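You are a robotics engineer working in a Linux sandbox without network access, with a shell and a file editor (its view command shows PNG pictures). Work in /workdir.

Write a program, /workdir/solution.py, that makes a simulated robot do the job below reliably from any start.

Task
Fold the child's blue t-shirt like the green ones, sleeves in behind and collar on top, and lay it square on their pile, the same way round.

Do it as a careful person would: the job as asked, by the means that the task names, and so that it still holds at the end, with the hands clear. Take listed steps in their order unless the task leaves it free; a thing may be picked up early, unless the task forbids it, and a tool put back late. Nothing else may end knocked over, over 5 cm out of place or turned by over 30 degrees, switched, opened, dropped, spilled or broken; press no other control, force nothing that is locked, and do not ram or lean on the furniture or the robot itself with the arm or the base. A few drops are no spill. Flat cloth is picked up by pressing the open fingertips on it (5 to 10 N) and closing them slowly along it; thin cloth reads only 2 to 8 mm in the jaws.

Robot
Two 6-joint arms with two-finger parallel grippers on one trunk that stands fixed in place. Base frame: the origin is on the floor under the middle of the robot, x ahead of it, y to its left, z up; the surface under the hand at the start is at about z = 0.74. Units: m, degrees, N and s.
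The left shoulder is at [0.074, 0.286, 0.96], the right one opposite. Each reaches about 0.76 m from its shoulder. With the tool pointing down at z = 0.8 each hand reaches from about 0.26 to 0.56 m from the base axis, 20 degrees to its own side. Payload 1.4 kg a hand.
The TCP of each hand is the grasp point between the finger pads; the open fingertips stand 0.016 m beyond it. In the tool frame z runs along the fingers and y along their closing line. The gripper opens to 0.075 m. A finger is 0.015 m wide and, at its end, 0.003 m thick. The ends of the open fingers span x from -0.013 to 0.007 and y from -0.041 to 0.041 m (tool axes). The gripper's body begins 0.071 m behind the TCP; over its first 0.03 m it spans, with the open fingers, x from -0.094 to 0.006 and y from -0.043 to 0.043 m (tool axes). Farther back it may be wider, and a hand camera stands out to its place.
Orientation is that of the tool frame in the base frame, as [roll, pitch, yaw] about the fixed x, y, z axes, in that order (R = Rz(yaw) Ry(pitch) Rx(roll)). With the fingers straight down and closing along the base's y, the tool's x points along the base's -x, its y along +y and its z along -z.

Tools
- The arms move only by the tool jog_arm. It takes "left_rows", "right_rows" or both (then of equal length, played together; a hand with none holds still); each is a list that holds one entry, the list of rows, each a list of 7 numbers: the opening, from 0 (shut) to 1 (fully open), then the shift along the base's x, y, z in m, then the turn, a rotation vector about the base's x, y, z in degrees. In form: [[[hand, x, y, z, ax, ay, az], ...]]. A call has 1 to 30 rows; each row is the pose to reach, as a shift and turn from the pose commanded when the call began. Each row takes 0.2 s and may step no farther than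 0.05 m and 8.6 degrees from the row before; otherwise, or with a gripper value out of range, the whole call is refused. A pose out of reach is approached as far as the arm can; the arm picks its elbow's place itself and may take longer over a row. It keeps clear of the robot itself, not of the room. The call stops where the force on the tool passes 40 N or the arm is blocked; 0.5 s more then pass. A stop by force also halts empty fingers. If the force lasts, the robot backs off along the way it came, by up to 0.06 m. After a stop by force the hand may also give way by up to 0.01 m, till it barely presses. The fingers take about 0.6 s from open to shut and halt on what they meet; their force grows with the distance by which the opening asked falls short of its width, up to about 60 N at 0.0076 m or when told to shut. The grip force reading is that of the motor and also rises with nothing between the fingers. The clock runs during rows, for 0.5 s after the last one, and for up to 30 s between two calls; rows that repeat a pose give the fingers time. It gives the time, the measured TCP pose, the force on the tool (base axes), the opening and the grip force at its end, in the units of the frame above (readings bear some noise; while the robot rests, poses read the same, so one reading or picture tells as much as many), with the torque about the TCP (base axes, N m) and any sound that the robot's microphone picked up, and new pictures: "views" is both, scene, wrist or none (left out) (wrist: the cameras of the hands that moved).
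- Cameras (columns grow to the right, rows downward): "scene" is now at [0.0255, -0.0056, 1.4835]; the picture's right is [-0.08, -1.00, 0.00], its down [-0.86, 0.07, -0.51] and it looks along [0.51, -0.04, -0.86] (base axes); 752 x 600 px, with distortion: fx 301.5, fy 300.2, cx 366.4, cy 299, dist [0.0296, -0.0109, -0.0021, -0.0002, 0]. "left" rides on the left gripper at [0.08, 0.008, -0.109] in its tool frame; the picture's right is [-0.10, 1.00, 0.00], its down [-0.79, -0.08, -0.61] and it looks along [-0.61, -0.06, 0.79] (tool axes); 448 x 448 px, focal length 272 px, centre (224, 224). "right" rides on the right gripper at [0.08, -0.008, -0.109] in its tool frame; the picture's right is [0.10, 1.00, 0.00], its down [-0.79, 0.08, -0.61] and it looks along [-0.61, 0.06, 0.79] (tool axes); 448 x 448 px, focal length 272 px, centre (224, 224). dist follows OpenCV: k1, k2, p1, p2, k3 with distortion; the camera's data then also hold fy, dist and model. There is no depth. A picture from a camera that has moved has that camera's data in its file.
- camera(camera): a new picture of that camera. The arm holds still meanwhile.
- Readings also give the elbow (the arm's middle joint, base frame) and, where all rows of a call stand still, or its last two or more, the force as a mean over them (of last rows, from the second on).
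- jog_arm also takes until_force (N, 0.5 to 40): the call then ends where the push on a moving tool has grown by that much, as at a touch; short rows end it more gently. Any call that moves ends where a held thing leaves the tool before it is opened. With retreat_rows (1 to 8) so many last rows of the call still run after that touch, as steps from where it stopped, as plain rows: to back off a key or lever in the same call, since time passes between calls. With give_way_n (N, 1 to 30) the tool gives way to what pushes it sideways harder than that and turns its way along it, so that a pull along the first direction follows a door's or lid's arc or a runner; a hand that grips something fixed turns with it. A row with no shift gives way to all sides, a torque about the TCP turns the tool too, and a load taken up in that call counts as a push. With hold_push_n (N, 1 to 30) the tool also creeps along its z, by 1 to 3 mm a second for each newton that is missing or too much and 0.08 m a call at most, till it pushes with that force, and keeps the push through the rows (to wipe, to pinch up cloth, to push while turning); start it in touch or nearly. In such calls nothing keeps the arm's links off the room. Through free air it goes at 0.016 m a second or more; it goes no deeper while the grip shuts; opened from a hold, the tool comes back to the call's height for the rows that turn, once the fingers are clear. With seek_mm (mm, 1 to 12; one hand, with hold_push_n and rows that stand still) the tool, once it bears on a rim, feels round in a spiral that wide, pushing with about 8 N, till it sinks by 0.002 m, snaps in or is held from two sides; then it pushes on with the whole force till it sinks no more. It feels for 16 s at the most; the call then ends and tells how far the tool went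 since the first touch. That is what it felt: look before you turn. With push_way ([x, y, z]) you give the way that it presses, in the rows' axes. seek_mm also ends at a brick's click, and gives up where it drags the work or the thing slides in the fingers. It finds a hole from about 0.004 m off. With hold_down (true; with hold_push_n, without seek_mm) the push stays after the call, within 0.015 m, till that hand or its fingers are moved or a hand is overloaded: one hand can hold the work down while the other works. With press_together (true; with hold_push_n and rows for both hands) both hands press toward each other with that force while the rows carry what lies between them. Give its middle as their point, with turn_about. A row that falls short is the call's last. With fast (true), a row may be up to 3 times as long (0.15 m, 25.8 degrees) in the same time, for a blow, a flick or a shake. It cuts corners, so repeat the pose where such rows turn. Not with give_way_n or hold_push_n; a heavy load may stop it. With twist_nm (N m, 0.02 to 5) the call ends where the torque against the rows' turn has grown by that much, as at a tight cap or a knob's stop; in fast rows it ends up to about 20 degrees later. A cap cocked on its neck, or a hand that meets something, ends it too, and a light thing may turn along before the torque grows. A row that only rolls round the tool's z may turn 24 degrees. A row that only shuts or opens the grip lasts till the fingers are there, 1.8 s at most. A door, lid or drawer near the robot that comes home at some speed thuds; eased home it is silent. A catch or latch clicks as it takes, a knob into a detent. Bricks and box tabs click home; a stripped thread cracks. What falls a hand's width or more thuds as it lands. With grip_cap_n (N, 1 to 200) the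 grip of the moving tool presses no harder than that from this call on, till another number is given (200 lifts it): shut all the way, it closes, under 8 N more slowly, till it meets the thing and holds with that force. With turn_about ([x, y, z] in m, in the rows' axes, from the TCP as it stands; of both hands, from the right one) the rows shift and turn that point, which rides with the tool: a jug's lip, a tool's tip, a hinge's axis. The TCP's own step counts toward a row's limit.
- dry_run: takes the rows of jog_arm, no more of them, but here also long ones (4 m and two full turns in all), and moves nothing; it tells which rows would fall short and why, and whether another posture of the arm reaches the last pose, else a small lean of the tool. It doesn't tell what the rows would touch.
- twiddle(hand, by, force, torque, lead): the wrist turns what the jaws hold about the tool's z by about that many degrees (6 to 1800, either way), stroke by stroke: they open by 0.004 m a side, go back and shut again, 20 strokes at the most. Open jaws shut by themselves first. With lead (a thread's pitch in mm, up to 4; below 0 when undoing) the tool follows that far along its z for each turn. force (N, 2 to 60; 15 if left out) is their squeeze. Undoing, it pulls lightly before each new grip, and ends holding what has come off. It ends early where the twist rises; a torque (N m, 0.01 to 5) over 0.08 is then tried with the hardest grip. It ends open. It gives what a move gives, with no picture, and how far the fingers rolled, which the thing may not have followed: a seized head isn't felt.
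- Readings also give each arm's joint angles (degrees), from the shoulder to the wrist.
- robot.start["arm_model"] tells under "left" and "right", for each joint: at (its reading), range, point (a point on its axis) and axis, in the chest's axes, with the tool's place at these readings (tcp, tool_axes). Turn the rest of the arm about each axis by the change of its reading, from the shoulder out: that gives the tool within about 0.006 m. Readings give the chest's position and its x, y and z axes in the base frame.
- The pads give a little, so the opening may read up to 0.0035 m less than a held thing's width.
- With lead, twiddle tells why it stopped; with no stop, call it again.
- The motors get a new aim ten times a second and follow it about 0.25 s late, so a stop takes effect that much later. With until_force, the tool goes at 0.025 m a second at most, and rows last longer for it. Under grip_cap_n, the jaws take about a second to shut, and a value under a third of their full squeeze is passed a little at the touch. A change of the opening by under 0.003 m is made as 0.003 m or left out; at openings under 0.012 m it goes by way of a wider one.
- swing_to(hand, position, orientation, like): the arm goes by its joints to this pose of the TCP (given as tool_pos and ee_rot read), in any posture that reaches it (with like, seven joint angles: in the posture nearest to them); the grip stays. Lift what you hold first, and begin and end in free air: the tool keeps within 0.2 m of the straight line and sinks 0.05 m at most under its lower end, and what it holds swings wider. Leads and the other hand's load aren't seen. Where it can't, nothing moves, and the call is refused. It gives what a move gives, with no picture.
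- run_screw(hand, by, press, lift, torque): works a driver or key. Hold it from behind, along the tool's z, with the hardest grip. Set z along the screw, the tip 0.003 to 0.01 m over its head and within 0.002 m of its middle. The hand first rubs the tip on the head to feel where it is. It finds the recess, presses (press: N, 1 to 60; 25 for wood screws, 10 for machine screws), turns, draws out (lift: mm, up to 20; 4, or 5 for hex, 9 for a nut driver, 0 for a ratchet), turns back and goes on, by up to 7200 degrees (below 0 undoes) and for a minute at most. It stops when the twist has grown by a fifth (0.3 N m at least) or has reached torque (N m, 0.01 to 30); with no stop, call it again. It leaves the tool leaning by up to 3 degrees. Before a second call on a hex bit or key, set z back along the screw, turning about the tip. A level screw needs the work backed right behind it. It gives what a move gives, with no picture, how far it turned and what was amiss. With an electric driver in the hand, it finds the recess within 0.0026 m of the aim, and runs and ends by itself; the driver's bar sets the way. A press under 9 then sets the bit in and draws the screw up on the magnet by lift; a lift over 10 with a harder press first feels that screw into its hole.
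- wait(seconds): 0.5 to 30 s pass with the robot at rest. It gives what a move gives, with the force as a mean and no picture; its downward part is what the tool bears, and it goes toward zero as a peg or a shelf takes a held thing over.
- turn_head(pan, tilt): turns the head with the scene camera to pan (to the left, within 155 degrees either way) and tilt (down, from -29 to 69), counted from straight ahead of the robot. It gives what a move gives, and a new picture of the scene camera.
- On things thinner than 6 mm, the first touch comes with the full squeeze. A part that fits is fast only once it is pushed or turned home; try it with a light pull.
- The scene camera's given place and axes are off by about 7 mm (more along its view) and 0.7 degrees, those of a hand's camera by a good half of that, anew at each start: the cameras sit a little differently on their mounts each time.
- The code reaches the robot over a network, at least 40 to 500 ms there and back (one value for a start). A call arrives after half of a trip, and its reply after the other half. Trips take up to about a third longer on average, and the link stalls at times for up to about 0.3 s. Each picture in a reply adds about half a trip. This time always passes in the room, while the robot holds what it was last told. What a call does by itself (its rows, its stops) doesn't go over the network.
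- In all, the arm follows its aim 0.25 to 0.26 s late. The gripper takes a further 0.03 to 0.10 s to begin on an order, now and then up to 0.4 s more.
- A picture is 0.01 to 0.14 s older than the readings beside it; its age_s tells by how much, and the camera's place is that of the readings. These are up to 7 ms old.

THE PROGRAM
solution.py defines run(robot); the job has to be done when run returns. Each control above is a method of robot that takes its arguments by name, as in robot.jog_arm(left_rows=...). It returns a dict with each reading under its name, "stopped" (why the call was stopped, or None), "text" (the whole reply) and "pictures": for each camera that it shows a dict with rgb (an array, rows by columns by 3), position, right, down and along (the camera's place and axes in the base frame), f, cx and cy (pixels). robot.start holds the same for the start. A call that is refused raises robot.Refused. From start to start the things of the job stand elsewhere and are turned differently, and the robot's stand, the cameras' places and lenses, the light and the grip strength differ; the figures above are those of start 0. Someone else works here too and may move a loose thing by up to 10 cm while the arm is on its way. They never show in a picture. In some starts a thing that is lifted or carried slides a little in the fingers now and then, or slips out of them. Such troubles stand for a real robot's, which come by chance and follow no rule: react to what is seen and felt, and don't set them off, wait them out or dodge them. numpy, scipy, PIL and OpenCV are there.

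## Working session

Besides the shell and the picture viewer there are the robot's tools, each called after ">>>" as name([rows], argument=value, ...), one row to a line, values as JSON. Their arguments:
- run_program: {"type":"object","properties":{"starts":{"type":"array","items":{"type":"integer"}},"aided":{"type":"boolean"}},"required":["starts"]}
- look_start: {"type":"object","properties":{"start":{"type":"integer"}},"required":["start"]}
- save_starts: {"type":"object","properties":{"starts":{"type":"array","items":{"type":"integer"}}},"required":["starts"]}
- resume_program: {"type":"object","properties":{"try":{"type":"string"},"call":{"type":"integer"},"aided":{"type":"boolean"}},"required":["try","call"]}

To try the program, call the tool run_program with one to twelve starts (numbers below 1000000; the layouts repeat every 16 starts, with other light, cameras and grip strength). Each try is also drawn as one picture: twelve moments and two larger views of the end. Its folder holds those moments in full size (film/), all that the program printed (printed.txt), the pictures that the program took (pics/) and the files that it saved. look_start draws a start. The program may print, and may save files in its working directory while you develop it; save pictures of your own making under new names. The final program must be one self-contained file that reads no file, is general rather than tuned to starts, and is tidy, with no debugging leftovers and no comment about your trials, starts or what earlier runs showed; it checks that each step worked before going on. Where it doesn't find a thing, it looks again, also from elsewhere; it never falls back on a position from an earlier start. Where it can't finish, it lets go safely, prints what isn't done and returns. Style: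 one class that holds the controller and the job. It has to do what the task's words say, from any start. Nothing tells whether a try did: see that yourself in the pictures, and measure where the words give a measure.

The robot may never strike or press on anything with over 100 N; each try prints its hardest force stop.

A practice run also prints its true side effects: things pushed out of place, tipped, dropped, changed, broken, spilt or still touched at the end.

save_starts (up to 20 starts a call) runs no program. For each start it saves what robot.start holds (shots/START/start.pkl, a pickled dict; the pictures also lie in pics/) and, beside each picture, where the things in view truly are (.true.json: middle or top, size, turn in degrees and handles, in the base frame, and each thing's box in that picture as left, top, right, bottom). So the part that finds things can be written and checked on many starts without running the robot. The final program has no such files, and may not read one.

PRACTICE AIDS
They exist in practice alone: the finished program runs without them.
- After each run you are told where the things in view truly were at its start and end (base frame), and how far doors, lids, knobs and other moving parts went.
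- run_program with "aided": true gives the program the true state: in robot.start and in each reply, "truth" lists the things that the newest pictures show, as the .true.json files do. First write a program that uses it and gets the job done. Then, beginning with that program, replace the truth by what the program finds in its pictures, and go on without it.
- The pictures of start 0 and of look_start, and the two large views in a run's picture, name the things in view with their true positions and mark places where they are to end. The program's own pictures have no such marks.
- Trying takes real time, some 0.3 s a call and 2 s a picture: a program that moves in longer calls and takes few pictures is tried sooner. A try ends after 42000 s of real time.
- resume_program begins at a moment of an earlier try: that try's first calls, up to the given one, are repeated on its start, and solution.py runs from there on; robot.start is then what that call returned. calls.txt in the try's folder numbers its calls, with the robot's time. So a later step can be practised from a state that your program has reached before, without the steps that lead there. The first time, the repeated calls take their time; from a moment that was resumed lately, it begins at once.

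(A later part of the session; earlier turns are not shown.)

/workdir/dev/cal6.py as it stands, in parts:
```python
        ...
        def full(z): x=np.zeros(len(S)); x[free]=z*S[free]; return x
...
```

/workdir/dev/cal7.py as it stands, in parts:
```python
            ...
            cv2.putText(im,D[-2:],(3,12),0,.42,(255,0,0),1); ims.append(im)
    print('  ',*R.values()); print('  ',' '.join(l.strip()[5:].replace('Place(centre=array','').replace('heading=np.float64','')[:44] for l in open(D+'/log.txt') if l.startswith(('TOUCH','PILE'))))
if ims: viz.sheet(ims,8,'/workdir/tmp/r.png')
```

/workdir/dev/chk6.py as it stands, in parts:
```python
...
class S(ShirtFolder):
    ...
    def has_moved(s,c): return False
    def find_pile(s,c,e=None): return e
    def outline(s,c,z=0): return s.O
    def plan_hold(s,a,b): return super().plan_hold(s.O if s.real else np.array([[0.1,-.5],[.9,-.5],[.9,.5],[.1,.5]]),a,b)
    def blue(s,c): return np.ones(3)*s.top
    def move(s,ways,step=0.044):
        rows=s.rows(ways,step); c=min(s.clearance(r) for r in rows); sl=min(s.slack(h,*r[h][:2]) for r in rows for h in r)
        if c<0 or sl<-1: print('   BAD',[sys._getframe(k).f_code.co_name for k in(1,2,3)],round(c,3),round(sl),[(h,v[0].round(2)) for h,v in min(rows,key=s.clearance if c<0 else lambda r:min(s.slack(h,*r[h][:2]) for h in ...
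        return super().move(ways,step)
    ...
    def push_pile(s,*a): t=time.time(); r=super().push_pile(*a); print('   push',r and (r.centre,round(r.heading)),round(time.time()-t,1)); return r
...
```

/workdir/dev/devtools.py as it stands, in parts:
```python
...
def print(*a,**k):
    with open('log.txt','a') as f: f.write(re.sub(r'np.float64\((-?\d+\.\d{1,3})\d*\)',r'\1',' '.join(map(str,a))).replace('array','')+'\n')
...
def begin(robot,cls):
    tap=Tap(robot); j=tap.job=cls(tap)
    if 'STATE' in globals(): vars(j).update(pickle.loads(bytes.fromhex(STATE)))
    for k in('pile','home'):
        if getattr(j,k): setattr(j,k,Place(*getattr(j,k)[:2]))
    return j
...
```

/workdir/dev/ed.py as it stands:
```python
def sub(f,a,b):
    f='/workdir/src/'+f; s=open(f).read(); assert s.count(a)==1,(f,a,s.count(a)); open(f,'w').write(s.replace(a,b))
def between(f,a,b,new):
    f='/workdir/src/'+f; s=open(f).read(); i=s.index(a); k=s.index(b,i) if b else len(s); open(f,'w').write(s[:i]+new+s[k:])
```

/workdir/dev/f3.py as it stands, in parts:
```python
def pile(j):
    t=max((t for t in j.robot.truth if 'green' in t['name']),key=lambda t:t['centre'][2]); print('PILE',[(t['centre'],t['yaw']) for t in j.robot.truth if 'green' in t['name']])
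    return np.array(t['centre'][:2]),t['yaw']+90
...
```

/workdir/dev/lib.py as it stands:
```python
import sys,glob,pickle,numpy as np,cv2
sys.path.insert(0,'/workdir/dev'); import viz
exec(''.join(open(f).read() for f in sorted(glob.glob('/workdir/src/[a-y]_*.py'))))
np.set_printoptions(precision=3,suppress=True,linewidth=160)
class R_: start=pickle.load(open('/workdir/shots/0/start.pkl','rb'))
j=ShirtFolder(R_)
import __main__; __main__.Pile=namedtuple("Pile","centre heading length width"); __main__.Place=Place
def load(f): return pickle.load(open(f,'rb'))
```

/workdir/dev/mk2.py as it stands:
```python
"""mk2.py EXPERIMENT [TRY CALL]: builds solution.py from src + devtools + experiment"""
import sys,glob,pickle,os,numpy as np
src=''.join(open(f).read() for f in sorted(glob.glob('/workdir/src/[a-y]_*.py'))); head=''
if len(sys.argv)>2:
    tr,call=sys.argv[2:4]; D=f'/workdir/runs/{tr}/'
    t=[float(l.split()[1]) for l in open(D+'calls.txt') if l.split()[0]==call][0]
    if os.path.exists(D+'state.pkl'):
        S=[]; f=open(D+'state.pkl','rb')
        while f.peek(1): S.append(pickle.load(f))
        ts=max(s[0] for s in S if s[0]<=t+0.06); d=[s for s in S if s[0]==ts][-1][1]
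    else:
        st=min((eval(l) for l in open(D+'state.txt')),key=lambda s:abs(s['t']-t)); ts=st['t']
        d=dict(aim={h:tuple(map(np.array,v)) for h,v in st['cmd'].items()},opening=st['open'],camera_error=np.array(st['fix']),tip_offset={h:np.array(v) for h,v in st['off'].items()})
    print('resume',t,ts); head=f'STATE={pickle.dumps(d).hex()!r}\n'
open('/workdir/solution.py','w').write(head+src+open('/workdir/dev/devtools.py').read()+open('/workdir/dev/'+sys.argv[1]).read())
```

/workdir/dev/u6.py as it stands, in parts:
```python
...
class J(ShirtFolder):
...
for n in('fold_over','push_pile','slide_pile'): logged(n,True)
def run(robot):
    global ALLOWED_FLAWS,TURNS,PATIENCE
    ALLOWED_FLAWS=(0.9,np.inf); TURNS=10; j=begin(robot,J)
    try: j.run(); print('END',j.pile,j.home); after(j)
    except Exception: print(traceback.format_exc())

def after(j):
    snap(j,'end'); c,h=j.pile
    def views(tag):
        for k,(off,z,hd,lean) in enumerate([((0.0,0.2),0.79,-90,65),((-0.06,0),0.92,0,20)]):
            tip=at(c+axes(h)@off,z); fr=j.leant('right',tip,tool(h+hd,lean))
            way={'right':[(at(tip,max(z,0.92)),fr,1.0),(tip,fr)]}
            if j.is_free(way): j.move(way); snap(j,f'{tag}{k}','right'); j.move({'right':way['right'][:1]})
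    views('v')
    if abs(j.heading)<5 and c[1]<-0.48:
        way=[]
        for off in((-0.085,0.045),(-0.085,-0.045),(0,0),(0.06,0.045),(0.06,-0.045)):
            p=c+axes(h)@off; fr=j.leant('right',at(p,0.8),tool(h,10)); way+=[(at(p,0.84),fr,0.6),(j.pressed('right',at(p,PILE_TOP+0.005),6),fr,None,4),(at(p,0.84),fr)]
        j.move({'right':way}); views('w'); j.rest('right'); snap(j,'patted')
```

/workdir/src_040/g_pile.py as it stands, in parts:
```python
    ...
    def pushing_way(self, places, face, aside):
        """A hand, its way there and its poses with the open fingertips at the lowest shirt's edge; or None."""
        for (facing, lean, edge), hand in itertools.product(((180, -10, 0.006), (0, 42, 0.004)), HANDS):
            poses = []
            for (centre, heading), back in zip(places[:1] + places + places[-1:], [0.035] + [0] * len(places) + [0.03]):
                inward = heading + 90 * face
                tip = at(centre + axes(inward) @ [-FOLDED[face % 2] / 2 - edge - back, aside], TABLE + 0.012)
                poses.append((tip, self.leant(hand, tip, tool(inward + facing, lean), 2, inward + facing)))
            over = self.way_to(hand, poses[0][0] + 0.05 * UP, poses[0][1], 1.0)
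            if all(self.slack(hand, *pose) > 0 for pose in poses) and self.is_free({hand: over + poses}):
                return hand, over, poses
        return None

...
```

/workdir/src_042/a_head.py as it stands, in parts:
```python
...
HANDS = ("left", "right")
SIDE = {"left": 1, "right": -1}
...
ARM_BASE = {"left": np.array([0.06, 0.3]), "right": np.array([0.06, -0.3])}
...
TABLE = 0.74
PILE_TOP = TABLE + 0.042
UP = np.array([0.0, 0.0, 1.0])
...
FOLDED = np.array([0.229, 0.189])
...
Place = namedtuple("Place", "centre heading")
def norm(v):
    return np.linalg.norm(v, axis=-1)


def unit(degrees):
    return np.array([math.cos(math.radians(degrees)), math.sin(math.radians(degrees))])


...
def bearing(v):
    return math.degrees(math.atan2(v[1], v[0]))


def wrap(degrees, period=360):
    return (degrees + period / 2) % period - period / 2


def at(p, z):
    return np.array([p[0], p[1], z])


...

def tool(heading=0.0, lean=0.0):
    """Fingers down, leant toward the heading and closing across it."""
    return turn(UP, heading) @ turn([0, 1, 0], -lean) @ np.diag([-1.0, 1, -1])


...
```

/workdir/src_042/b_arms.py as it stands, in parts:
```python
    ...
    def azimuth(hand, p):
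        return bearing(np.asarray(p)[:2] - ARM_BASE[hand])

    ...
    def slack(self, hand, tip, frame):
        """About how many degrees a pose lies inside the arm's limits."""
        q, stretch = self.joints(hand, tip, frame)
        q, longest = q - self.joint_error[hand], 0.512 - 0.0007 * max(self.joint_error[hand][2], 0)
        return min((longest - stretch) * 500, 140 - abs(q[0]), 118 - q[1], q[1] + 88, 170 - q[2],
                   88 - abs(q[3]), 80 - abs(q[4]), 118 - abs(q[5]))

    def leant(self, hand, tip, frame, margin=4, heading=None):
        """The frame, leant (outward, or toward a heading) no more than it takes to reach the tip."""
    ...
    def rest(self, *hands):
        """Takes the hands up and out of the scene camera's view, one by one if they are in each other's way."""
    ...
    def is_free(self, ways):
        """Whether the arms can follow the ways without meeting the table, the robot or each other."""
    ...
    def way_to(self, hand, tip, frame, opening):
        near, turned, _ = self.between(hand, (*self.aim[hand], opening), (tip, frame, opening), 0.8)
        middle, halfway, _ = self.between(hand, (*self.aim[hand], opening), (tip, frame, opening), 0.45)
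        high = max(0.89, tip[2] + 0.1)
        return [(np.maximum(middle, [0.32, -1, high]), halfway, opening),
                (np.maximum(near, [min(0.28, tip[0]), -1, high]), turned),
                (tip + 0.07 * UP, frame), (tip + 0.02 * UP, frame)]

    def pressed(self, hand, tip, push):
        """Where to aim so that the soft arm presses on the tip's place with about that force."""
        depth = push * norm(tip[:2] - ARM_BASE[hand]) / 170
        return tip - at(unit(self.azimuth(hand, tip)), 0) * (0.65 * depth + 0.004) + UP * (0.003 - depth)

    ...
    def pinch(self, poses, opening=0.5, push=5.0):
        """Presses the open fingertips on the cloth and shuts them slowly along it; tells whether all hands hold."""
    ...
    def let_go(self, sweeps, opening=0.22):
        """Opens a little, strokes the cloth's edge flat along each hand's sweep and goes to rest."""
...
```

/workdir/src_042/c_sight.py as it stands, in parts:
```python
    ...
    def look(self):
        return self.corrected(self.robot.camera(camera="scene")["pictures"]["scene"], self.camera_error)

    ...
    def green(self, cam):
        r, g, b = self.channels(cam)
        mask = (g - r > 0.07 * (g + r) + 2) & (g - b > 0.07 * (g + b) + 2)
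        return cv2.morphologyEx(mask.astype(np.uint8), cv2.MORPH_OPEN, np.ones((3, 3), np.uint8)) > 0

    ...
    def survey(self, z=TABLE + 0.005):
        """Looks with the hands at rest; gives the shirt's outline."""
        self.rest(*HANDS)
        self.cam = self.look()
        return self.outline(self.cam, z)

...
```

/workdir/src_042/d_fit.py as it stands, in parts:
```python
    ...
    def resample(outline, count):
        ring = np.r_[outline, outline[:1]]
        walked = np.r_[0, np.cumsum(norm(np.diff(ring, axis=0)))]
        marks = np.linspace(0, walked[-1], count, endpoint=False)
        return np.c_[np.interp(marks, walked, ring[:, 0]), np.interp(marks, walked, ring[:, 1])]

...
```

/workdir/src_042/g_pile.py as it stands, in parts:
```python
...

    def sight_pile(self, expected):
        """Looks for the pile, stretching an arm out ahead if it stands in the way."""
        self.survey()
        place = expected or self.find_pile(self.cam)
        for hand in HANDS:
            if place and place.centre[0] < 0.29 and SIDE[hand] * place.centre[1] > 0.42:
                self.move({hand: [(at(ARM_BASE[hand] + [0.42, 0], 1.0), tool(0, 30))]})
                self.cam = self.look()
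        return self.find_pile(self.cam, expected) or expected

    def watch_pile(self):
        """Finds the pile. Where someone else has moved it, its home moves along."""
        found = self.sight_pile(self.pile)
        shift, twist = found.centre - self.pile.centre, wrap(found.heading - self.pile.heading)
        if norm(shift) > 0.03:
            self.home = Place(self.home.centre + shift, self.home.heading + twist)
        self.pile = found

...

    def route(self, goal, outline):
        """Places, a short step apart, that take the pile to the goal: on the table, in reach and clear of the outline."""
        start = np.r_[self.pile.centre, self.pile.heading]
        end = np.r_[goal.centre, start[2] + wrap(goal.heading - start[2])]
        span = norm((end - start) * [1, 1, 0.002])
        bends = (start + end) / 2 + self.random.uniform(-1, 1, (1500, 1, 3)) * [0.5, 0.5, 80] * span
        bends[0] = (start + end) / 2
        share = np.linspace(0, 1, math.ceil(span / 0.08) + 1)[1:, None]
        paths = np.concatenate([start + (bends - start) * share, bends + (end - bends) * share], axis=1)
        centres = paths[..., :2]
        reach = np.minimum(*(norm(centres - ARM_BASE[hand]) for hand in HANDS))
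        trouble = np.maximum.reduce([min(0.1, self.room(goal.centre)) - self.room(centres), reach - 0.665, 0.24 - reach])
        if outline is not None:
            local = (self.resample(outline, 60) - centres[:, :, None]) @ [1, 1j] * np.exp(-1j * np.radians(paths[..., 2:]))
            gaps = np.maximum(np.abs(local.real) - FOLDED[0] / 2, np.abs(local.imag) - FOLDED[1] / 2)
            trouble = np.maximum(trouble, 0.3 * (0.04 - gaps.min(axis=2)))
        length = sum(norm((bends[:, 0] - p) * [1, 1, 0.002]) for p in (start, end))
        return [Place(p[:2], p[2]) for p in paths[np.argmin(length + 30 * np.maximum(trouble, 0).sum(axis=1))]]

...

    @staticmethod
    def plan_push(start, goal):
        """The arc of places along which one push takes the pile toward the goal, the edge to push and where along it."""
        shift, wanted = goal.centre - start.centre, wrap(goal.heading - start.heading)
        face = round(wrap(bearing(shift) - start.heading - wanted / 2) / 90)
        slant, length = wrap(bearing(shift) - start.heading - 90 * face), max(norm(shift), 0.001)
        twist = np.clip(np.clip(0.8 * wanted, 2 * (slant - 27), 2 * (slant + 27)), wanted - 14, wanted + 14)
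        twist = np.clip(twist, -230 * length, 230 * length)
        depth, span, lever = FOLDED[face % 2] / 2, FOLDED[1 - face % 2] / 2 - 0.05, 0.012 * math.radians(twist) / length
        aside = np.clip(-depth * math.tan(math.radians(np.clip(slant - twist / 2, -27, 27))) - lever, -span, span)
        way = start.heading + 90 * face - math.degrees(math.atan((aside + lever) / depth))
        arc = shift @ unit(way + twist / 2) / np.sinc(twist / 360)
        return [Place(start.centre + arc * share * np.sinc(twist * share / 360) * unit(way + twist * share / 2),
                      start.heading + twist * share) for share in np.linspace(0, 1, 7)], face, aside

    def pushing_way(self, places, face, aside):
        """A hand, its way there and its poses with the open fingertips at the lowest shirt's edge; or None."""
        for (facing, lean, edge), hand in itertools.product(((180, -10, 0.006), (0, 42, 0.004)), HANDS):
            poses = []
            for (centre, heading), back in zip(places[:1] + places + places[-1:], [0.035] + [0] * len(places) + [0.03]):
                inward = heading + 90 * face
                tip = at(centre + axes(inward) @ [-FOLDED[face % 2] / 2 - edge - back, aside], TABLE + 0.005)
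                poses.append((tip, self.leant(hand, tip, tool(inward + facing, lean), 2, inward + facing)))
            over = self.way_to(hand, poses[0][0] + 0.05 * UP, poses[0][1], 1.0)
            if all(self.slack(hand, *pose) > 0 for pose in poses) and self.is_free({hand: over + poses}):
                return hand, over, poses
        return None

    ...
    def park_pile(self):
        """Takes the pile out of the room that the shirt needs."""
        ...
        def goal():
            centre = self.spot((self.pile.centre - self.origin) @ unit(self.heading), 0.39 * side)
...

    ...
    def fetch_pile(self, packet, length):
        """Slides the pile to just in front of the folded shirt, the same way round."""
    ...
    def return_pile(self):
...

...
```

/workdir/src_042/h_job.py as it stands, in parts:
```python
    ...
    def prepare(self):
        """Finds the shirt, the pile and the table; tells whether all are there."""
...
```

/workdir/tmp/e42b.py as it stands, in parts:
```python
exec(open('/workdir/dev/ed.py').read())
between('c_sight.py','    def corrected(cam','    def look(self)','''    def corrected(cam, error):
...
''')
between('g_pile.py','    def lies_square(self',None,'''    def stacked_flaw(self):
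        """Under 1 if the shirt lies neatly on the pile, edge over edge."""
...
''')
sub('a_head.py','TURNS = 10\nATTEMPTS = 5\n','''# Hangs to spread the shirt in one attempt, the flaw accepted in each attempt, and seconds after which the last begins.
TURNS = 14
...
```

```bash
cd /workdir && grep STOP runs/042_start83/log.txt | sed -E 's/\(right hand.*limit//; s/\(the readings.*one//' | head -4; for s in 82 89 94; do echo == $s; sed -n '/^FOLD_COLLAR/,$p' runs/042_start$s/log.txt | tac | sed '/^FOLD_COLLAR/q' | tac | sed '/^END/q' | sed -E 's/truth \[\[.*\]\]//; s/Place\(centre=//g; s/heading=//g' | grep -v '^rest\|^let_go\|^pinch' | cut -c1-150; done
```

```text
push_pile<g t=372.5 w=2992 STOP=stopped in row 7  at 58 N  |r [ 0.362 -0.276  0.748] e[-33 -13 -87] F[ 0 -1  3] w75.1
push_pile<g t=384.0 w=3012 STOP=stopped in row 7  at 62 N  |r [ 0.358 -0.279  0.747] e[-37 -17 -88] F[-1 -2  2] w75.1
push_pile<g t=395.6 w=3024 STOP=stopped in row 6  at 49 N  |r [ 0.361 -0.278  0.748] e[-34 -15 -87] F[-2  0  0] w75.1
push_pile<g t=407.4 w=3045 STOP=stopped in row 7  at 58 N  |r [ 0.362 -0.276  0.747] e[-33 -13 -88] F[-2 -1  4] w75.1
== 82
FOLD_COLLAR  -1.7533483592557104
   pic47  0.29 0.779 [([0.497, -0.482], 9.0), ([0.497, -0.474], 6.0)]
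FLAW  0.654902
   pic48  0.29 0.779 [([0.497, -0.482], 9.0), ([0.497, -0.474], 6.0)]
   pic49  0.29 0.779 [([0.497, -0.482], 9.0), ([0.497, -0.474], 6.0)]
SIGHT_PILE  ([ 0.494, -0.489]), 5.471)
slide_pile<g t=317.9 w=2431 |r [ 0.492 -0.49   0.801] e[-2 -1 -1] F[-5  2 -1] w74.6
slide_pile<g t=325.7 w=2446 |r [ 0.391 -0.016  0.78 ] e[ 0 -8 10] F[-1 -4  3] w74.5
slide_pile<g t=327.1 w=2448 |r [0.391 0.009 0.781] e[ 0 -8 11] F[-4 -5  2] w74.5
SLIDE_PILE [([0.391, 0.007]), -1.414)] ([0.391, 0.007]), -1.414)
   pic51  0.29 0.779 []
SIGHT_PILE  ([0.395, 0.001]), 9.926)
slide_pile<g t=337.2 w=2458 |l [0.396 0.001 0.805] e[1 0 3] F[0 0 1] w75.0
slide_pile<g t=340.2 w=2463 |l [0.398 0.002 0.78 ] e[ 9 -9 10] F[ 3 -4  4] w75.0
SLIDE_PILE [([0.391, 0.007]), -1.414)] ([0.391, 0.007]), -1.414)
   pic53  0.29 0.779 []
SIGHT_PILE  ([0.395, 0.003]), 8.332)
FETCH_PILE  True
   pic54  0.29 0.779 []
draw_on<g t=360.4 w=2765 |l [0.295 0.065 0.798] e[ 4 -3  4] F[-1  2  2] w7.4 |r [ 0.315 -0.088  0.798] e[1 2 4] F[2 0 4] w7.8
DRAW_ON  True
   pic56  0.29 0.817 []
STACK  True
FLAW  0.6851270916036419
STACKED_FLAW  0.6851270916036419
   pic57  0.29 0.817 []
SIGHT_PILE  ([0.391, 0.001]), 8.432)
push_pile<g t=376.1 w=2854 |r [0.365 0.133 0.817] e[ 1 -1  2] F[ -9 -12  -2] w74.9
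push_pile<g t=383.9 w=3001 |r [ 0.475 -0.388  0.745] e[0 4 0] F[-6  1  2] w74.9
push_pile<g t=386.3 w=3026 |r [ 0.469 -0.363  0.831] e[-2  0 -4] F[ 0 -1 -3] w74.9
PUSH_PILE [([ 0.494, -0.491]), 7.407)] ([ 0.494, -0.491]), 7.612)
   pic59  0.29 0.817 [([0.487, -0.484], 12.0), ([0.496, -0.476], 9.0)]
SIGHT_PILE  ([ 0.5  , -0.501]), 10.935)
RETURN_PILE  True
ATTEMPT  0.6851270916036419
   pic60  0.29 0.817 [([0.487, -0.484], 12.0), ([0.496, -0.476], 9.0)]
SIGHT_PILE  ([ 0.499, -0.501]), 10.681)
RETURN_PILE  True
END ([ 0.499, -0.501]), 10.681) ([ 0.494, -0.491]), 7.407)
== 89
FOLD_COLLAR  1.54127612383337
   pic82  0.3 0.778 [([0.462, -0.37], 4.0), ([0.462, -0.365], 1.0)]
FLAW  2.1858087209193315
   pic83  0.3 0.778 [([0.462, -0.37], 4.0), ([0.462, -0.365], 1.0)]
   pic84  0.3 0.778 [([0.462, -0.37], 4.0), ([0.462, -0.365], 1.0)]
SIGHT_PILE  ([ 0.461, -0.382]), 1.176)
slide_pile<g t=612.3 w=5063 |r [ 0.46  -0.386  0.802] e[-2 -4  0] F[ 6 -1  0] w74.9
slide_pile<g t=618.7 w=5075 |r [ 0.41  -0.022  0.775] e[ 2 -8  5] F[-5 -5  3] w74.9
SLIDE_PILE [([ 0.409, -0.024]), 2.157)] ([ 0.409, -0.024]), 2.157)
   pic86  0.3 0.778 []
SIGHT_PILE  ([ 0.421, -0.029]), 11.538)
slide_pile<g t=628.4 w=5084 |r [ 0.422 -0.029  0.801] e[ 0  0 -1] F[-4 -3  0] w74.9
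slide_pile<g t=631.2 w=5088 |r [ 0.41  -0.025  0.775] e[ 6 -2  5] F[3 2 3] w74.9
SLIDE_PILE [([ 0.409, -0.024]), 2.157)] ([ 0.409, -0.024]), 2.157)
   pic88  0.3 0.778 []
SIGHT_PILE  ([ 0.422, -0.028]), 9.740)
slide_pile<g t=640.8 w=5097 |r [ 0.421 -0.029  0.804] e[-1 -1  2] F[4 2 0] w74.9
slide_pile<g t=643.6 w=5101 |r [ 0.41  -0.022  0.775] e[ 8 -1  5] F[4 1 2] w74.9
SLIDE_PILE [([ 0.409, -0.024]), 2.157)] ([ 0.409, -0.024]), 2.157)
   pic90  0.3 0.778 []
SIGHT_PILE  ([ 0.42 , -0.027]), 10.945)
slide_pile<g t=653.2 w=5111 |r [ 0.418 -0.028  0.804] e[-2  0  2] F[-8 -6  0] w74.9
slide_pile<g t=656.0 w=5115 |r [ 0.409 -0.023  0.775] e[ 5 -1  5] F[5 4 2] w74.9
SLIDE_PILE [([ 0.409, -0.024]), 2.157)] ([ 0.409, -0.024]), 2.157)
   pic92  0.3 0.778 []
SIGHT_PILE  ([ 0.42 , -0.026]), 10.934)
slide_pile<g t=665.6 w=5124 |r [ 0.418 -0.028  0.802] e[-2 -2  0] F[1 2 1] w74.9
slide_pile<g t=668.4 w=5128 |r [ 0.41  -0.024  0.775] e[ 6 -1  5] F[4 2 3] w74.9
SLIDE_PILE [([ 0.409, -0.024]), 2.157)] ([ 0.409, -0.024]), 2.157)
   pic94  0.3 0.778 []
SIGHT_PILE  ([ 0.419, -0.027]), 10.867)
slide_pile<g t=678.1 w=5138 |r [ 0.417 -0.025  0.798] e[-2  2 -4] F[ 9  7 -1] w74.9
slide_pile<g t=680.9 w=5142 |r [ 0.409 -0.022  0.776] e[5 0 6] F[7 6 2] w74.9
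SLIDE_PILE [([ 0.409, -0.024]), 2.157)] ([ 0.409, -0.024]), 2.157)
   pic96  0.3 0.778 []
SIGHT_PILE  ([ 0.419, -0.026]), 11.052)
slide_pile<g t=690.7 w=5151 |r [ 0.419 -0.029  0.802] e[-1 -3  0] F[1 1 1] w74.9
slide_pile<g t=693.5 w=5155 |r [ 0.409 -0.024  0.775] e[ 5 -1  5] F[4 2 4] w74.9
SLIDE_PILE [([ 0.409, -0.024]), 2.157)] ([ 0.409, -0.024]), 2.157)
   pic98  0.3 0.778 []
SIGHT_PILE  ([ 0.418, -0.025]), 10.412)
FETCH_PILE  True
   pic99  0.3 0.778 []
draw_on<g t=712.9 w=5303 |l [0.313 0.042 0.8  ] e[ 6 -6  6] F[ 0 -1  4] w7.7 |r [ 0.338 -0.101  0.797] e[3 4 3] F[0 0 4] w7.7
DRAW_ON  True
   pic101  0.29 0.817 []
STACK  True
FLAW  1.5955708159615134
STACKED_FLAW  1.5955708159615134
   pic102  0.29 0.817 []
SIGHT_PILE  ([ 0.397, -0.024]), 12.023)
push_pile<g t=728.3 w=5347 |r [0.365 0.08  0.87 ] e[ 2 -2 -1] F[ -7 -10  -1] w74.9
push_pile<g t=729.8 w=5349 |r [0.371 0.107 0.815] e[ 1 -2  0] F[0 0 1] w74.9
push_pile<g t=737.4 w=5423 |r [ 0.453 -0.254  0.812] e[-1 -3 -5] F[ 0  0 -2] w74.9
push_pile<g t=738.6 w=5424 |r [ 0.453 -0.254  0.83 ] e[ 0 -2 -5] F[ 0  0 -1] w74.9
PUSH_PILE [([ 0.461, -0.382]), 1.402)] ([ 0.461, -0.382]), 3.526)
   pic104  0.29 0.816 [([0.454, -0.38], 6.0), ([0.481, -0.365], 4.0)]
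SIGHT_PILE  ([ 0.471, -0.393]), 6.421)
RETURN_PILE  True
ATTEMPT  1.5955708159615134
   pic105  0.29 0.816 [([0.454, -0.38], 6.0), ([0.481, -0.365], 4.0)]
SIGHT_PILE  ([ 0.471, -0.393]), 7.007)
RETURN_PILE  True
Not done: the shirt does not lie neat and square on the pile
END ([ 0.471, -0.393]), 7.007) ([ 0.461, -0.382]), 1.402)
== 94
FOLD_COLLAR  1.037492775683873
   pic65  0.28 0.783 [([0.424, -0.464], 13.0), ([0.423, -0.455], 10.0)]
FLAW  0.9529789
   pic66  0.28 0.783 [([0.424, -0.464], 13.0), ([0.423, -0.455], 10.0)]
   pic67  0.28 0.783 [([0.424, -0.464], 13.0), ([0.423, -0.455], 10.0)]
SIGHT_PILE  ([ 0.419, -0.475]), 12.640)
slide_pile<g t=433.6 w=4010 |r [ 0.418 -0.475  0.807] e[0 1 5] F[ 0 -1  3] w75.0
slide_pile<g t=440.9 w=4022 |r [ 0.372 -0.044  0.78 ] e[ 0 -2 10] F[-3 -6  2] w74.7
slide_pile<g t=442.5 w=4025 |r [0.371 0.008 0.781] e[ 0 -2 11] F[-6 -6  2] w74.7
SLIDE_PILE [([0.371, 0.001]), -3.232)] ([0.371, 0.001]), -3.232)
   pic69  0.28 0.783 []
SIGHT_PILE  ([ 0.372, -0.024]), 13.152)
slide_pile<g t=451.6 w=4034 |l [ 0.374 -0.024  0.804] e[2 1 2] F[0 0 1] w74.7
slide_pile<g t=454.3 w=4038 |l [ 0.375 -0.003  0.78 ] e[  3 -13  10] F[ 5 -6  3] w74.5
SLIDE_PILE [([0.371, 0.001]), -3.232)] ([0.371, 0.001]), -3.232)
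   pic71  0.28 0.783 []
SIGHT_PILE  ([ 0.377, -0.01 ]), 10.154)
slide_pile<g t=463.3 w=4046 |l [ 0.375 -0.012  0.804] e[-2 -3  2] F[ 6 -5  1] w74.7
slide_pile<g t=465.9 w=4051 |l [ 0.377 -0.006  0.78 ] e[  7 -11  10] F[ 4 -3  3] w74.7
SLIDE_PILE [([0.371, 0.001]), -3.232)] ([0.371, 0.001]), -3.232)
   pic73  0.28 0.783 []
SIGHT_PILE  ([ 0.375, -0.006]), 3.378)
FETCH_PILE  True
   pic74  0.28 0.783 []
draw_on<g t=484.3 w=4205 |l [0.278 0.054 0.797] e[ 5 -3  3] F[1 2 4] w7.1 |r [ 0.287 -0.08   0.798] e[6 3 4] F[ 0 -2  3] w8.0
DRAW_ON  True
   pic76  0.28 0.817 []
STACK  True
FLAW  0.534156
STACKED_FLAW  0.534156
   pic77  0.28 0.817 []
SIGHT_PILE  ([ 0.375, -0.005]), 2.528)
push_pile<g t=502.9 w=4336 |r [0.366 0.131 0.82 ] e[-2  0  5] F[ -8 -12   0] w74.5
push_pile<g t=510.2 w=4421 |r [ 0.392 -0.37   0.745] e[-7  5  0] F[-3  2  0] w74.5
push_pile<g t=512.4 w=4425 |r [ 0.386 -0.345  0.835] e[-8  2  0] F[-1 -1 -3] w74.5
PUSH_PILE [([ 0.419, -0.475]), 12.185)] ([ 0.419, -0.475]), 10.254)
   pic79  0.28 0.817 [([0.438, -0.455], 17.0), ([0.436, -0.452], 12.0)]
SIGHT_PILE  ([ 0.438, -0.482]), 14.245)
RETURN_PILE  True
ATTEMPT  0.534156
   pic80  0.28 0.817 [([0.438, -0.455], 17.0), ([0.436, -0.452], 12.0)]
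SIGHT_PILE  ([ 0.438, -0.482]), 14.392)
RETURN_PILE  True
END ([ 0.438, -0.482]), 14.392) ([ 0.419, -0.475]), 12.185)
```

```bash
cd /workdir && grep SIGHT_PILE runs/042_start81/log.txt | sed -E 's/SIGHT_PILE  Place\(centre=//; s/heading=//' | head -12 | tr '\n' ' '; grep 'CAL\|RES' runs/042_start81/log.txt; grep SIGHT_PILE runs/040_start65/log.txt | sed -E 's/SIGHT_PILE  Place\(centre=//; s/heading=//' | head -4| tr '\n' ' '; ls runs/042_start81 | head -12 | tr '\n' ' '; cat > tmp/v.py <<'EOF'
exec(open('/workdir/dev/lib.py').read())
F=sorted(glob.glob('/workdir/runs/042_start81/p*scene*.pkl'))
ims=[load(f)['rgb'] for f in (F[1],F[2])]
from PIL import Image
Image.fromarray(np.hstack(ims)).save('/workdir/tmp/r.png')
EOF
python tmp/v.py
```

```text
([ 0.119, -0.574]), 68.043) ([ 0.118, -0.575]), 68.878) ([ 0.118, -0.574]), 68.736) ([ 0.118, -0.572]), 66.682) ([ 0.119, -0.576]), 70.711) ([ 0.118, -0.575]), 68.725) ([ 0.118, -0.574]), 69.142) ([ 0.118, -0.574]), 69.094) ([ 0.119, -0.575]), 69.190) ([ 0.118, -0.575]), 68.974) ([ 0.119, -0.575]), 69.445) ([ 0.119, -0.574]), 67.513) CAL [ 6.067 10.464 -3.074  1.626 17.07  12.292] {'left': ([ 1.361, -0.237,  0.673,  0.651,  0.666, -6.393]), 'right': ([ 0.402, -0.287,  0.395, -1.334, -0.079, -1.174])}
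RES left [1.5 0.6 0.2 1.6 0.9 1.3 1.2 1.1 0.7 1.6]
RES right [0.1 0.8 0.3 1.1 0.2 1.  1.1 0.8 1.1 1.5]
([ 0.118, -0.574]), 69.654) ([ 0.115, -0.572]), 69.133) ([ 0.118, -0.574]), 69.823) ([ 0.118, -0.573]), 68.242) calls.txt film film.png log.txt p001_scene_look_around.pkl p022_scene_sight_pile.pkl p023_scene_sight_pile.pkl p024_scene_prepare.pkl p025_scene_sight_pile.pkl p026_scene_sight_pile.pkl p027_scene_spread.pkl p029_scene_sight_pile.pkl 
```

View /workdir/tmp/r.png

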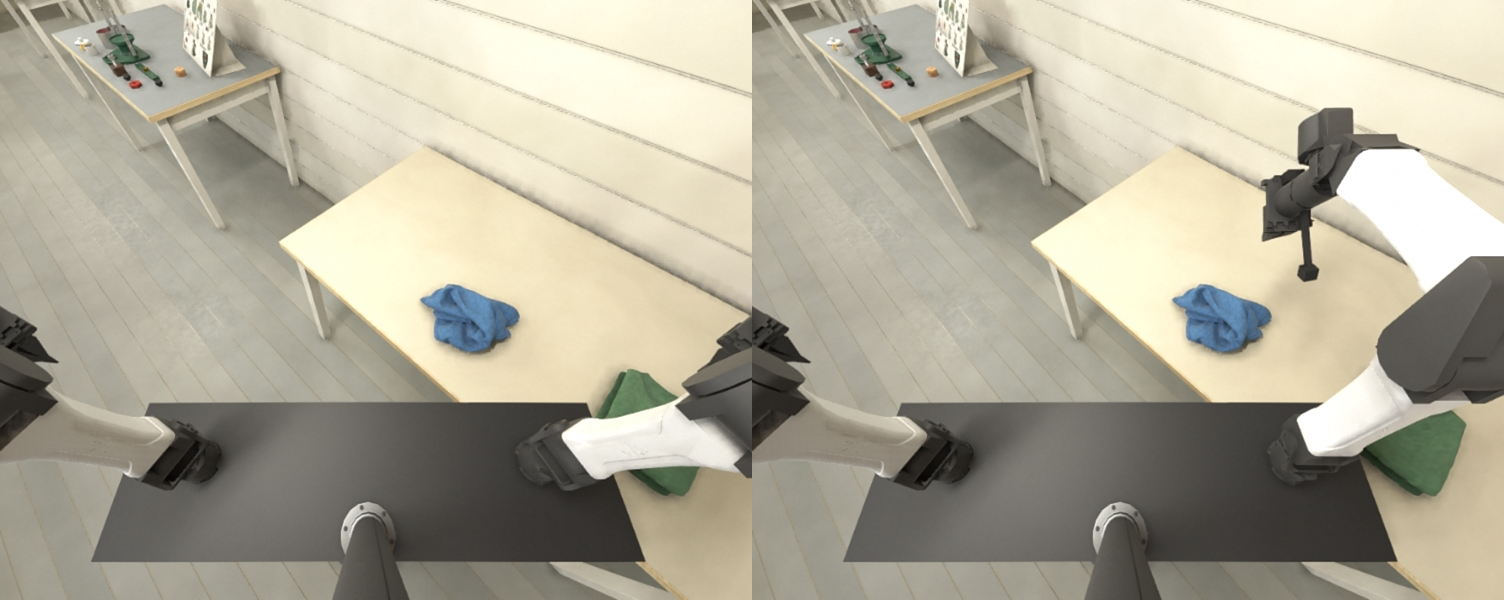

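```bash
cd /workdir && cat > tmp/e43.py <<'EOF'
exec(open('/workdir/dev/ed.py').read())
between('g_pile.py','    def sight_pile','    def watch_pile','''    def sight_pile(self, expected):
        """Looks for the pile. An arm that hides a part of it is swung away for a second picture, which fills the gap."""
        self.survey()
        place = expected or self.find_pile(self.cam)
        for hand in HANDS:
            if place and place.centre[0] < 0.32 and SIDE[hand] * place.centre[1] > 0.42:
                tip = at(ARM_BASE[hand] + 0.62 * unit(-35 * SIDE[hand]), 0.98)
                self.move({hand: [(tip, tool(-35 * SIDE[hand], 50))]})
                cloth = (self.green(self.cam) | self.blue(self.cam))[..., None]
                self.cam = dict(self.cam, rgb=np.where(cloth, self.cam["rgb"], self.look()["rgb"]))
                self.rest(hand)
        return self.find_pile(self.cam, expected) or expected

''')
between('g_pile.py','    def route(self','    @staticmethod\n    def plan_push','''    def plan_slide(self, goal, outline):
        """A hand, the way along which its fingertip drags the pile nearest to the goal, and where the pile then lies.

        The pile trails behind the fingertip; it stays on the table and clear of the outline. Points are complex numbers.
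        """
        (here, angle), (there, wanted) = ((p.centre @ [1, 1j], math.radians(p.heading)) for p in (self.pile, goal))
        spot, miss, bend = self.random.uniform(-1, 1, (3, 4000, 2))
        spot = spot * (FOLDED / 2 - 0.032) @ [1, 1j]
        start, end = here + spot * np.exp(1j * angle), there + spot * np.exp(1j * wanted) + miss ** 7 @ [0.12, 0.12j]
        bend = (start + end) / 2 + abs(end - start) * (bend ** 3 @ [0.6, 0.6j])
        tips = np.r_[np.linspace(start, bend, 8, endpoint=False), np.linspace(bend, end, 9)]
        levers = spot + 0.005 * 1j ** np.arange(4)[:, None]
        angles = [np.full(levers.shape, angle)]
        for step in np.diff(tips, axis=0):
            angles.append(angles[-1] + (step * np.conj(levers * np.exp(1j * angles[-1]))).imag / (DRAG + abs(levers) ** 2))
        spins = np.exp(1j * np.mean(angles, axis=1))
        centres = tips - spot * spins
        room = self.room(np.dstack([centres.real, centres.imag]))
        trouble = np.maximum(min(0.1, self.room(goal.centre)) - room, room - 0.58)
        for p in [] if outline is None else self.resample(outline, 50) @ [1, 1j]:
            local = (p - centres) / spins
            trouble = np.maximum(trouble, 0.03 - np.maximum(abs(local.real) - FOLDED[0] / 2, abs(local.imag) - FOLDED[1] / 2))
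        cost = (abs(centres - there) + 0.25 * abs(wrap(np.array(angles) - wanted, 2 * np.pi)).mean(axis=1)
                + 0.04 * abs(np.diff(tips, axis=0, prepend=tips[:1])).cumsum(axis=0)
                + 5 * np.maximum.accumulate(np.maximum(trouble, 0)))
        reach = np.array([abs(tips - ARM_BASE[hand] @ [1, 1j]) for hand in HANDS])
        cost = cost + np.cumsum((reach < 0.22) | (reach > 0.68), axis=1) + (abs(tips - start) < 0.005)
        k, last, best = np.unravel_index(np.argmin(cost), cost.shape)
        way = tips[sorted({0, min(8, last), last}), best]
        centre, heading = centres[last, best], np.angle(spins[last, best], deg=True)
        return HANDS[k], np.c_[way.real, way.imag], Place(np.array([centre.real, centre.imag]), heading)

    def slide_pile(self, goal, cover=0.0):
        """Presses the shut fingertips on the pile and drags it toward the goal; gives where it should be, or None."""
        hand, way, expected = self.plan_slide(goal, None if cover else self.outline(self.cam))
        if len(way) < 2 or norm(way - ARM_BASE[hand]).max() > 0.68:
            return None
        way[-1] += 0.006 * unit(bearing(way[-1] - way[-2]))
        poses = [(self.pressed(hand, at(p, PILE_TOP + cover), 5), tool(self.azimuth(hand, p) + 90 * SIDE[hand])) for p in way]
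        top, frame = at(way[0], PILE_TOP + cover), poses[0][1]
        if not self.move({hand: self.way_to(hand, top, frame, 0.0)}) or self.has_moved(self.blue if cover else self.green):
            return None
        self.move({hand: [(self.pressed(hand, top, 0), frame), (*poses[0], None, 2)] + poses[1:]
                   + [(at(way[-1], top[2] + 0.04), poses[-1][1])]}, 0.022)
        return expected

''')
sub('g_pile.py','0.012 * math.radians(twist)','DRAG * math.radians(twist)')
sub('a_head.py','VIEWS = ','# How the sliding pile resists turning, as the square of a radius.\nDRAG = 0.012\nVIEWS = ')
sub('g_pile.py','aside], TABLE + 0.005)','aside], TABLE + 0.012)')
sub('g_pile.py','''            if all(self.slack(hand, *pose) > 0 for pose in poses) and self.is_free({hand: over + poses}):
                return hand, over, poses
''','''            if self.is_free({hand: over + poses}):
                return hand, over, poses
''')
sub('g_pile.py','''                poses.append((tip, self.leant(hand, tip, tool(inward + facing, lean), 2, inward + facing)))
            over = self.way_to(hand, poses[0][0] + 0.05 * UP, poses[0][1], 1.0)
            if self.is_free({hand: over + poses}):
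                return hand, over, poses
''','''                frame = self.leant(hand, tip, tool(inward + facing, lean), 2, inward + facing)
                if self.slack(hand, tip, frame) < 0 or frame[:2, 2] @ unit(inward) < 0.012 * abs(lean):
                    break
                poses.append((tip, frame))
            else:
                over = self.way_to(hand, poses[0][0] + 0.05 * UP, poses[0][1], 1.0)
                if self.is_free({hand: over + poses}):
                    return hand, over, poses
''')
EOF
python tmp/e43.py; (python dev/chk6.py 0 2 1 14 3 > tmp/c1.txt 2>&1 & python dev/chk6.py 5 13 8 12 6 > tmp/c2.txt 2>&1; wait; cat tmp/c1.txt tmp/c2.txt | grep -v 'hold\|flap\|lay 0\|turned\|swap\|collar\|0.741' | cut -c1-200)
```

```text
LAYOUT 0 [0.29 0.  ] -0.0
 park True
   slide () (array([0.324, 0.003]), 1)
 stack True
   push (array([ 0.421, -0.299]), -19) 0.7
   push (array([ 0.485, -0.513]), 7) 0.6
 return True Place(centre=array([ 0.497, -0.509]), heading=14.0) 198
LAYOUT 2 [0.314 0.   ] -0.0
 park True
   slide () (array([0.347, 0.003]), -1)
 stack True
   push (array([ 0.433, -0.286]), -20) 1.0
   push (array([ 0.486, -0.485]), 3) 1.0
 return True Place(centre=array([ 0.497, -0.482]), heading=9.0) 199
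LAYOUT 1 [ 0.322 -0.36 ] 28.08
Traceback (most recent call last):
  File "/workdir/dev/chk6.py", line 22, in <module>
    s.home=s.pile=Place(np.array(PILES[lay]),H[lay]+90.); print('LAYOUT',lay,s.origin,s.heading); print(' park',s.park_pile()); s.survey()
                                                                                                                ~~~~~~~~~~~^^
  File "<string>", line 1250, in park_pile
  File "<string>", line 1223, in bring_pile
  File "<string>", line 1110, in watch_pile
  File "<string>", line 1103, in sight_pile
TypeError: ufunc 'bitwise_or' not supported for the input types, and the inputs could not be safely coerced to any supported types according to the casting rule ''safe''
LAYOUT 5 [0.316 0.29 ] -22.619999999999997
   slide () (array([0.6  , 0.599]), -17)
 park True
   slide () (array([0.347, 0.277]), -22)
   BAD ['carry', 'draw_on', 'stack'] -0.0 6 [('left', array([0.28, 0.39, 0.79])), ('right', array([0.22, 0.24, 0.79]))]
   BAD ['let_go', 'draw_on', 'stack'] -0.0 17 [('left', array([0.28, 0.39, 0.79])), ('right', array([0.22, 0.24, 0.79]))]
 stack True
   push (array([0.351, 0.181]), 7) 1.9
   push (array([ 0.67, -0.06]), 61) 1.0
 return True Place(centre=array([ 0.67, -0.06]), heading=74.0) 209
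LAYOUT 13 [0.29 0.  ] -0.0
   slide () (array([ 0.538, -0.39 ]), 0)
 park True
   slide () (array([0.322, 0.   ]), -1)
 stack True
   push (array([ 0.327, -0.025]), 5) 0.9
   push (array([ 0.528, -0.233]), 35) 1.0
 return True Place(centre=array([ 0.538, -0.224]), heading=24.0) 211
LAYOUT 8 [0.29 0.  ] -0.0
 park True
   slide () (array([0.322, 0.003]), -4)
 stack True
   BAD ['push_pile', 'push_pile', 'bring_pile'] -0.002 3 [('left', array([ 0.43, -0.26,  0.77]))]
   push (array([ 0.448, -0.361]), -12) 0.9
   push (array([ 0.495, -0.497]), 3) 0.8
 return True Place(centre=array([ 0.503, -0.494]), heading=-2.0) 201
LAYOUT 12 [0.29 0.  ] -0.0
 park True
   slide () (array([ 0.321, -0.001]), -3)
 stack True
   push (array([ 0.485, -0.343]), 0) 0.9
   push (array([ 0.523, -0.446]), -13) 0.7
 return True Place(centre=array([ 0.536, -0.441]), heading=-27.0) 199
LAYOUT 6 [0.313 0.   ] -0.0
 park True
   slide () (array([0.348, 0.   ]), 4)
 stack True
   push (array([ 0.458, -0.291]), -17) 0.8
   push (array([ 0.491, -0.417]), -4) 0.7
 return True Place(centre=array([ 0.505, -0.413]), heading=-18.0) 201
```

```bash
cd /workdir && python - <<'EOF'
s=open('dev/chk6.py').read()
s=s.replace("    def blue(s,c): return np.ones(3)*s.top","    def blue(s,c): return np.full(c['rgb'].shape[:2],s.top)")
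open('dev/chk6.py','w').write(s)
s=open('dev/u6.py').read()
s=s[:s.index('def run(robot)')]+'''
def run(robot):
    j=begin(robot,J)
    try:
        j.prepare(); j.random=np.random.default_rng(int(abs(j.camera_error[0])*1e7)); print('PARK',j.park_pile())
        for _ in range(2):
            O=j.survey(); c=O.mean(axis=0); q=j.spot(0.4)
            if norm(c-q)<0.08: break
            h=min(HANDS,key=lambda h:norm(c-ARM_BASE[h])+norm(q-ARM_BASE[h])); fr=j.leant(h,at(c,0.76),tool(j.azimuth(h,c)))
            j.pinch({h:(at(c,0.76),fr)},0.9); j.move({h:[(at(c,0.92),fr),(at(q,0.9),fr),(at(q,0.8),fr)]}); j.let_go({h:np.zeros(2)},0.8)
        O=j.survey(); near=((O-j.origin)@unit(j.heading)).min(); print('NEAR',near)
        for k in range(3):
            print('PARK',j.park_pile())
            j.fetch_pile(Place(j.spot(np.clip(near,0.17,0.25)+0.11),j.heading+j.random.uniform(-8,8)),0.22)
            j.slide_pile=lambda goal,cover=0: J.slide_pile(j,goal) if cover else j.push_pile(goal)
            j.return_pile(); del j.slide_pile
        j.rest(*HANDS)
    except Exception: print(traceback.format_exc())
'''
open('dev/u7.py','w').write(s)
EOF
python dev/chk6.py 1 | grep -v 'hold\|flap\|lay 0\|turned\|swap\|collar\|0.741' | cut -c1-200; python dev/mk2.py u7.py
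```

```text
LAYOUT 1 [ 0.322 -0.36 ] 28.08
 park True
   slide () (array([ 0.352, -0.344]), 28)
   BAD ['carry', 'draw_on', 'stack'] -0.0 4 [('left', array([ 0.24, -0.32,  0.82])), ('right', array([ 0.3 , -0.46,  0.82]))]
   BAD ['let_go', 'draw_on', 'stack'] -0.0 6 [('left', array([ 0.23, -0.31,  0.8 ])), ('right', array([ 0.3 , -0.48,  0.8 ]))]
 stack True
   push (array([ 0.259, -0.414]), 2) 1.1
   push (array([ 0.137, -0.625]), -35) 0.8
 return True Place(centre=array([ 0.137, -0.625]), heading=-44.0) 217
```

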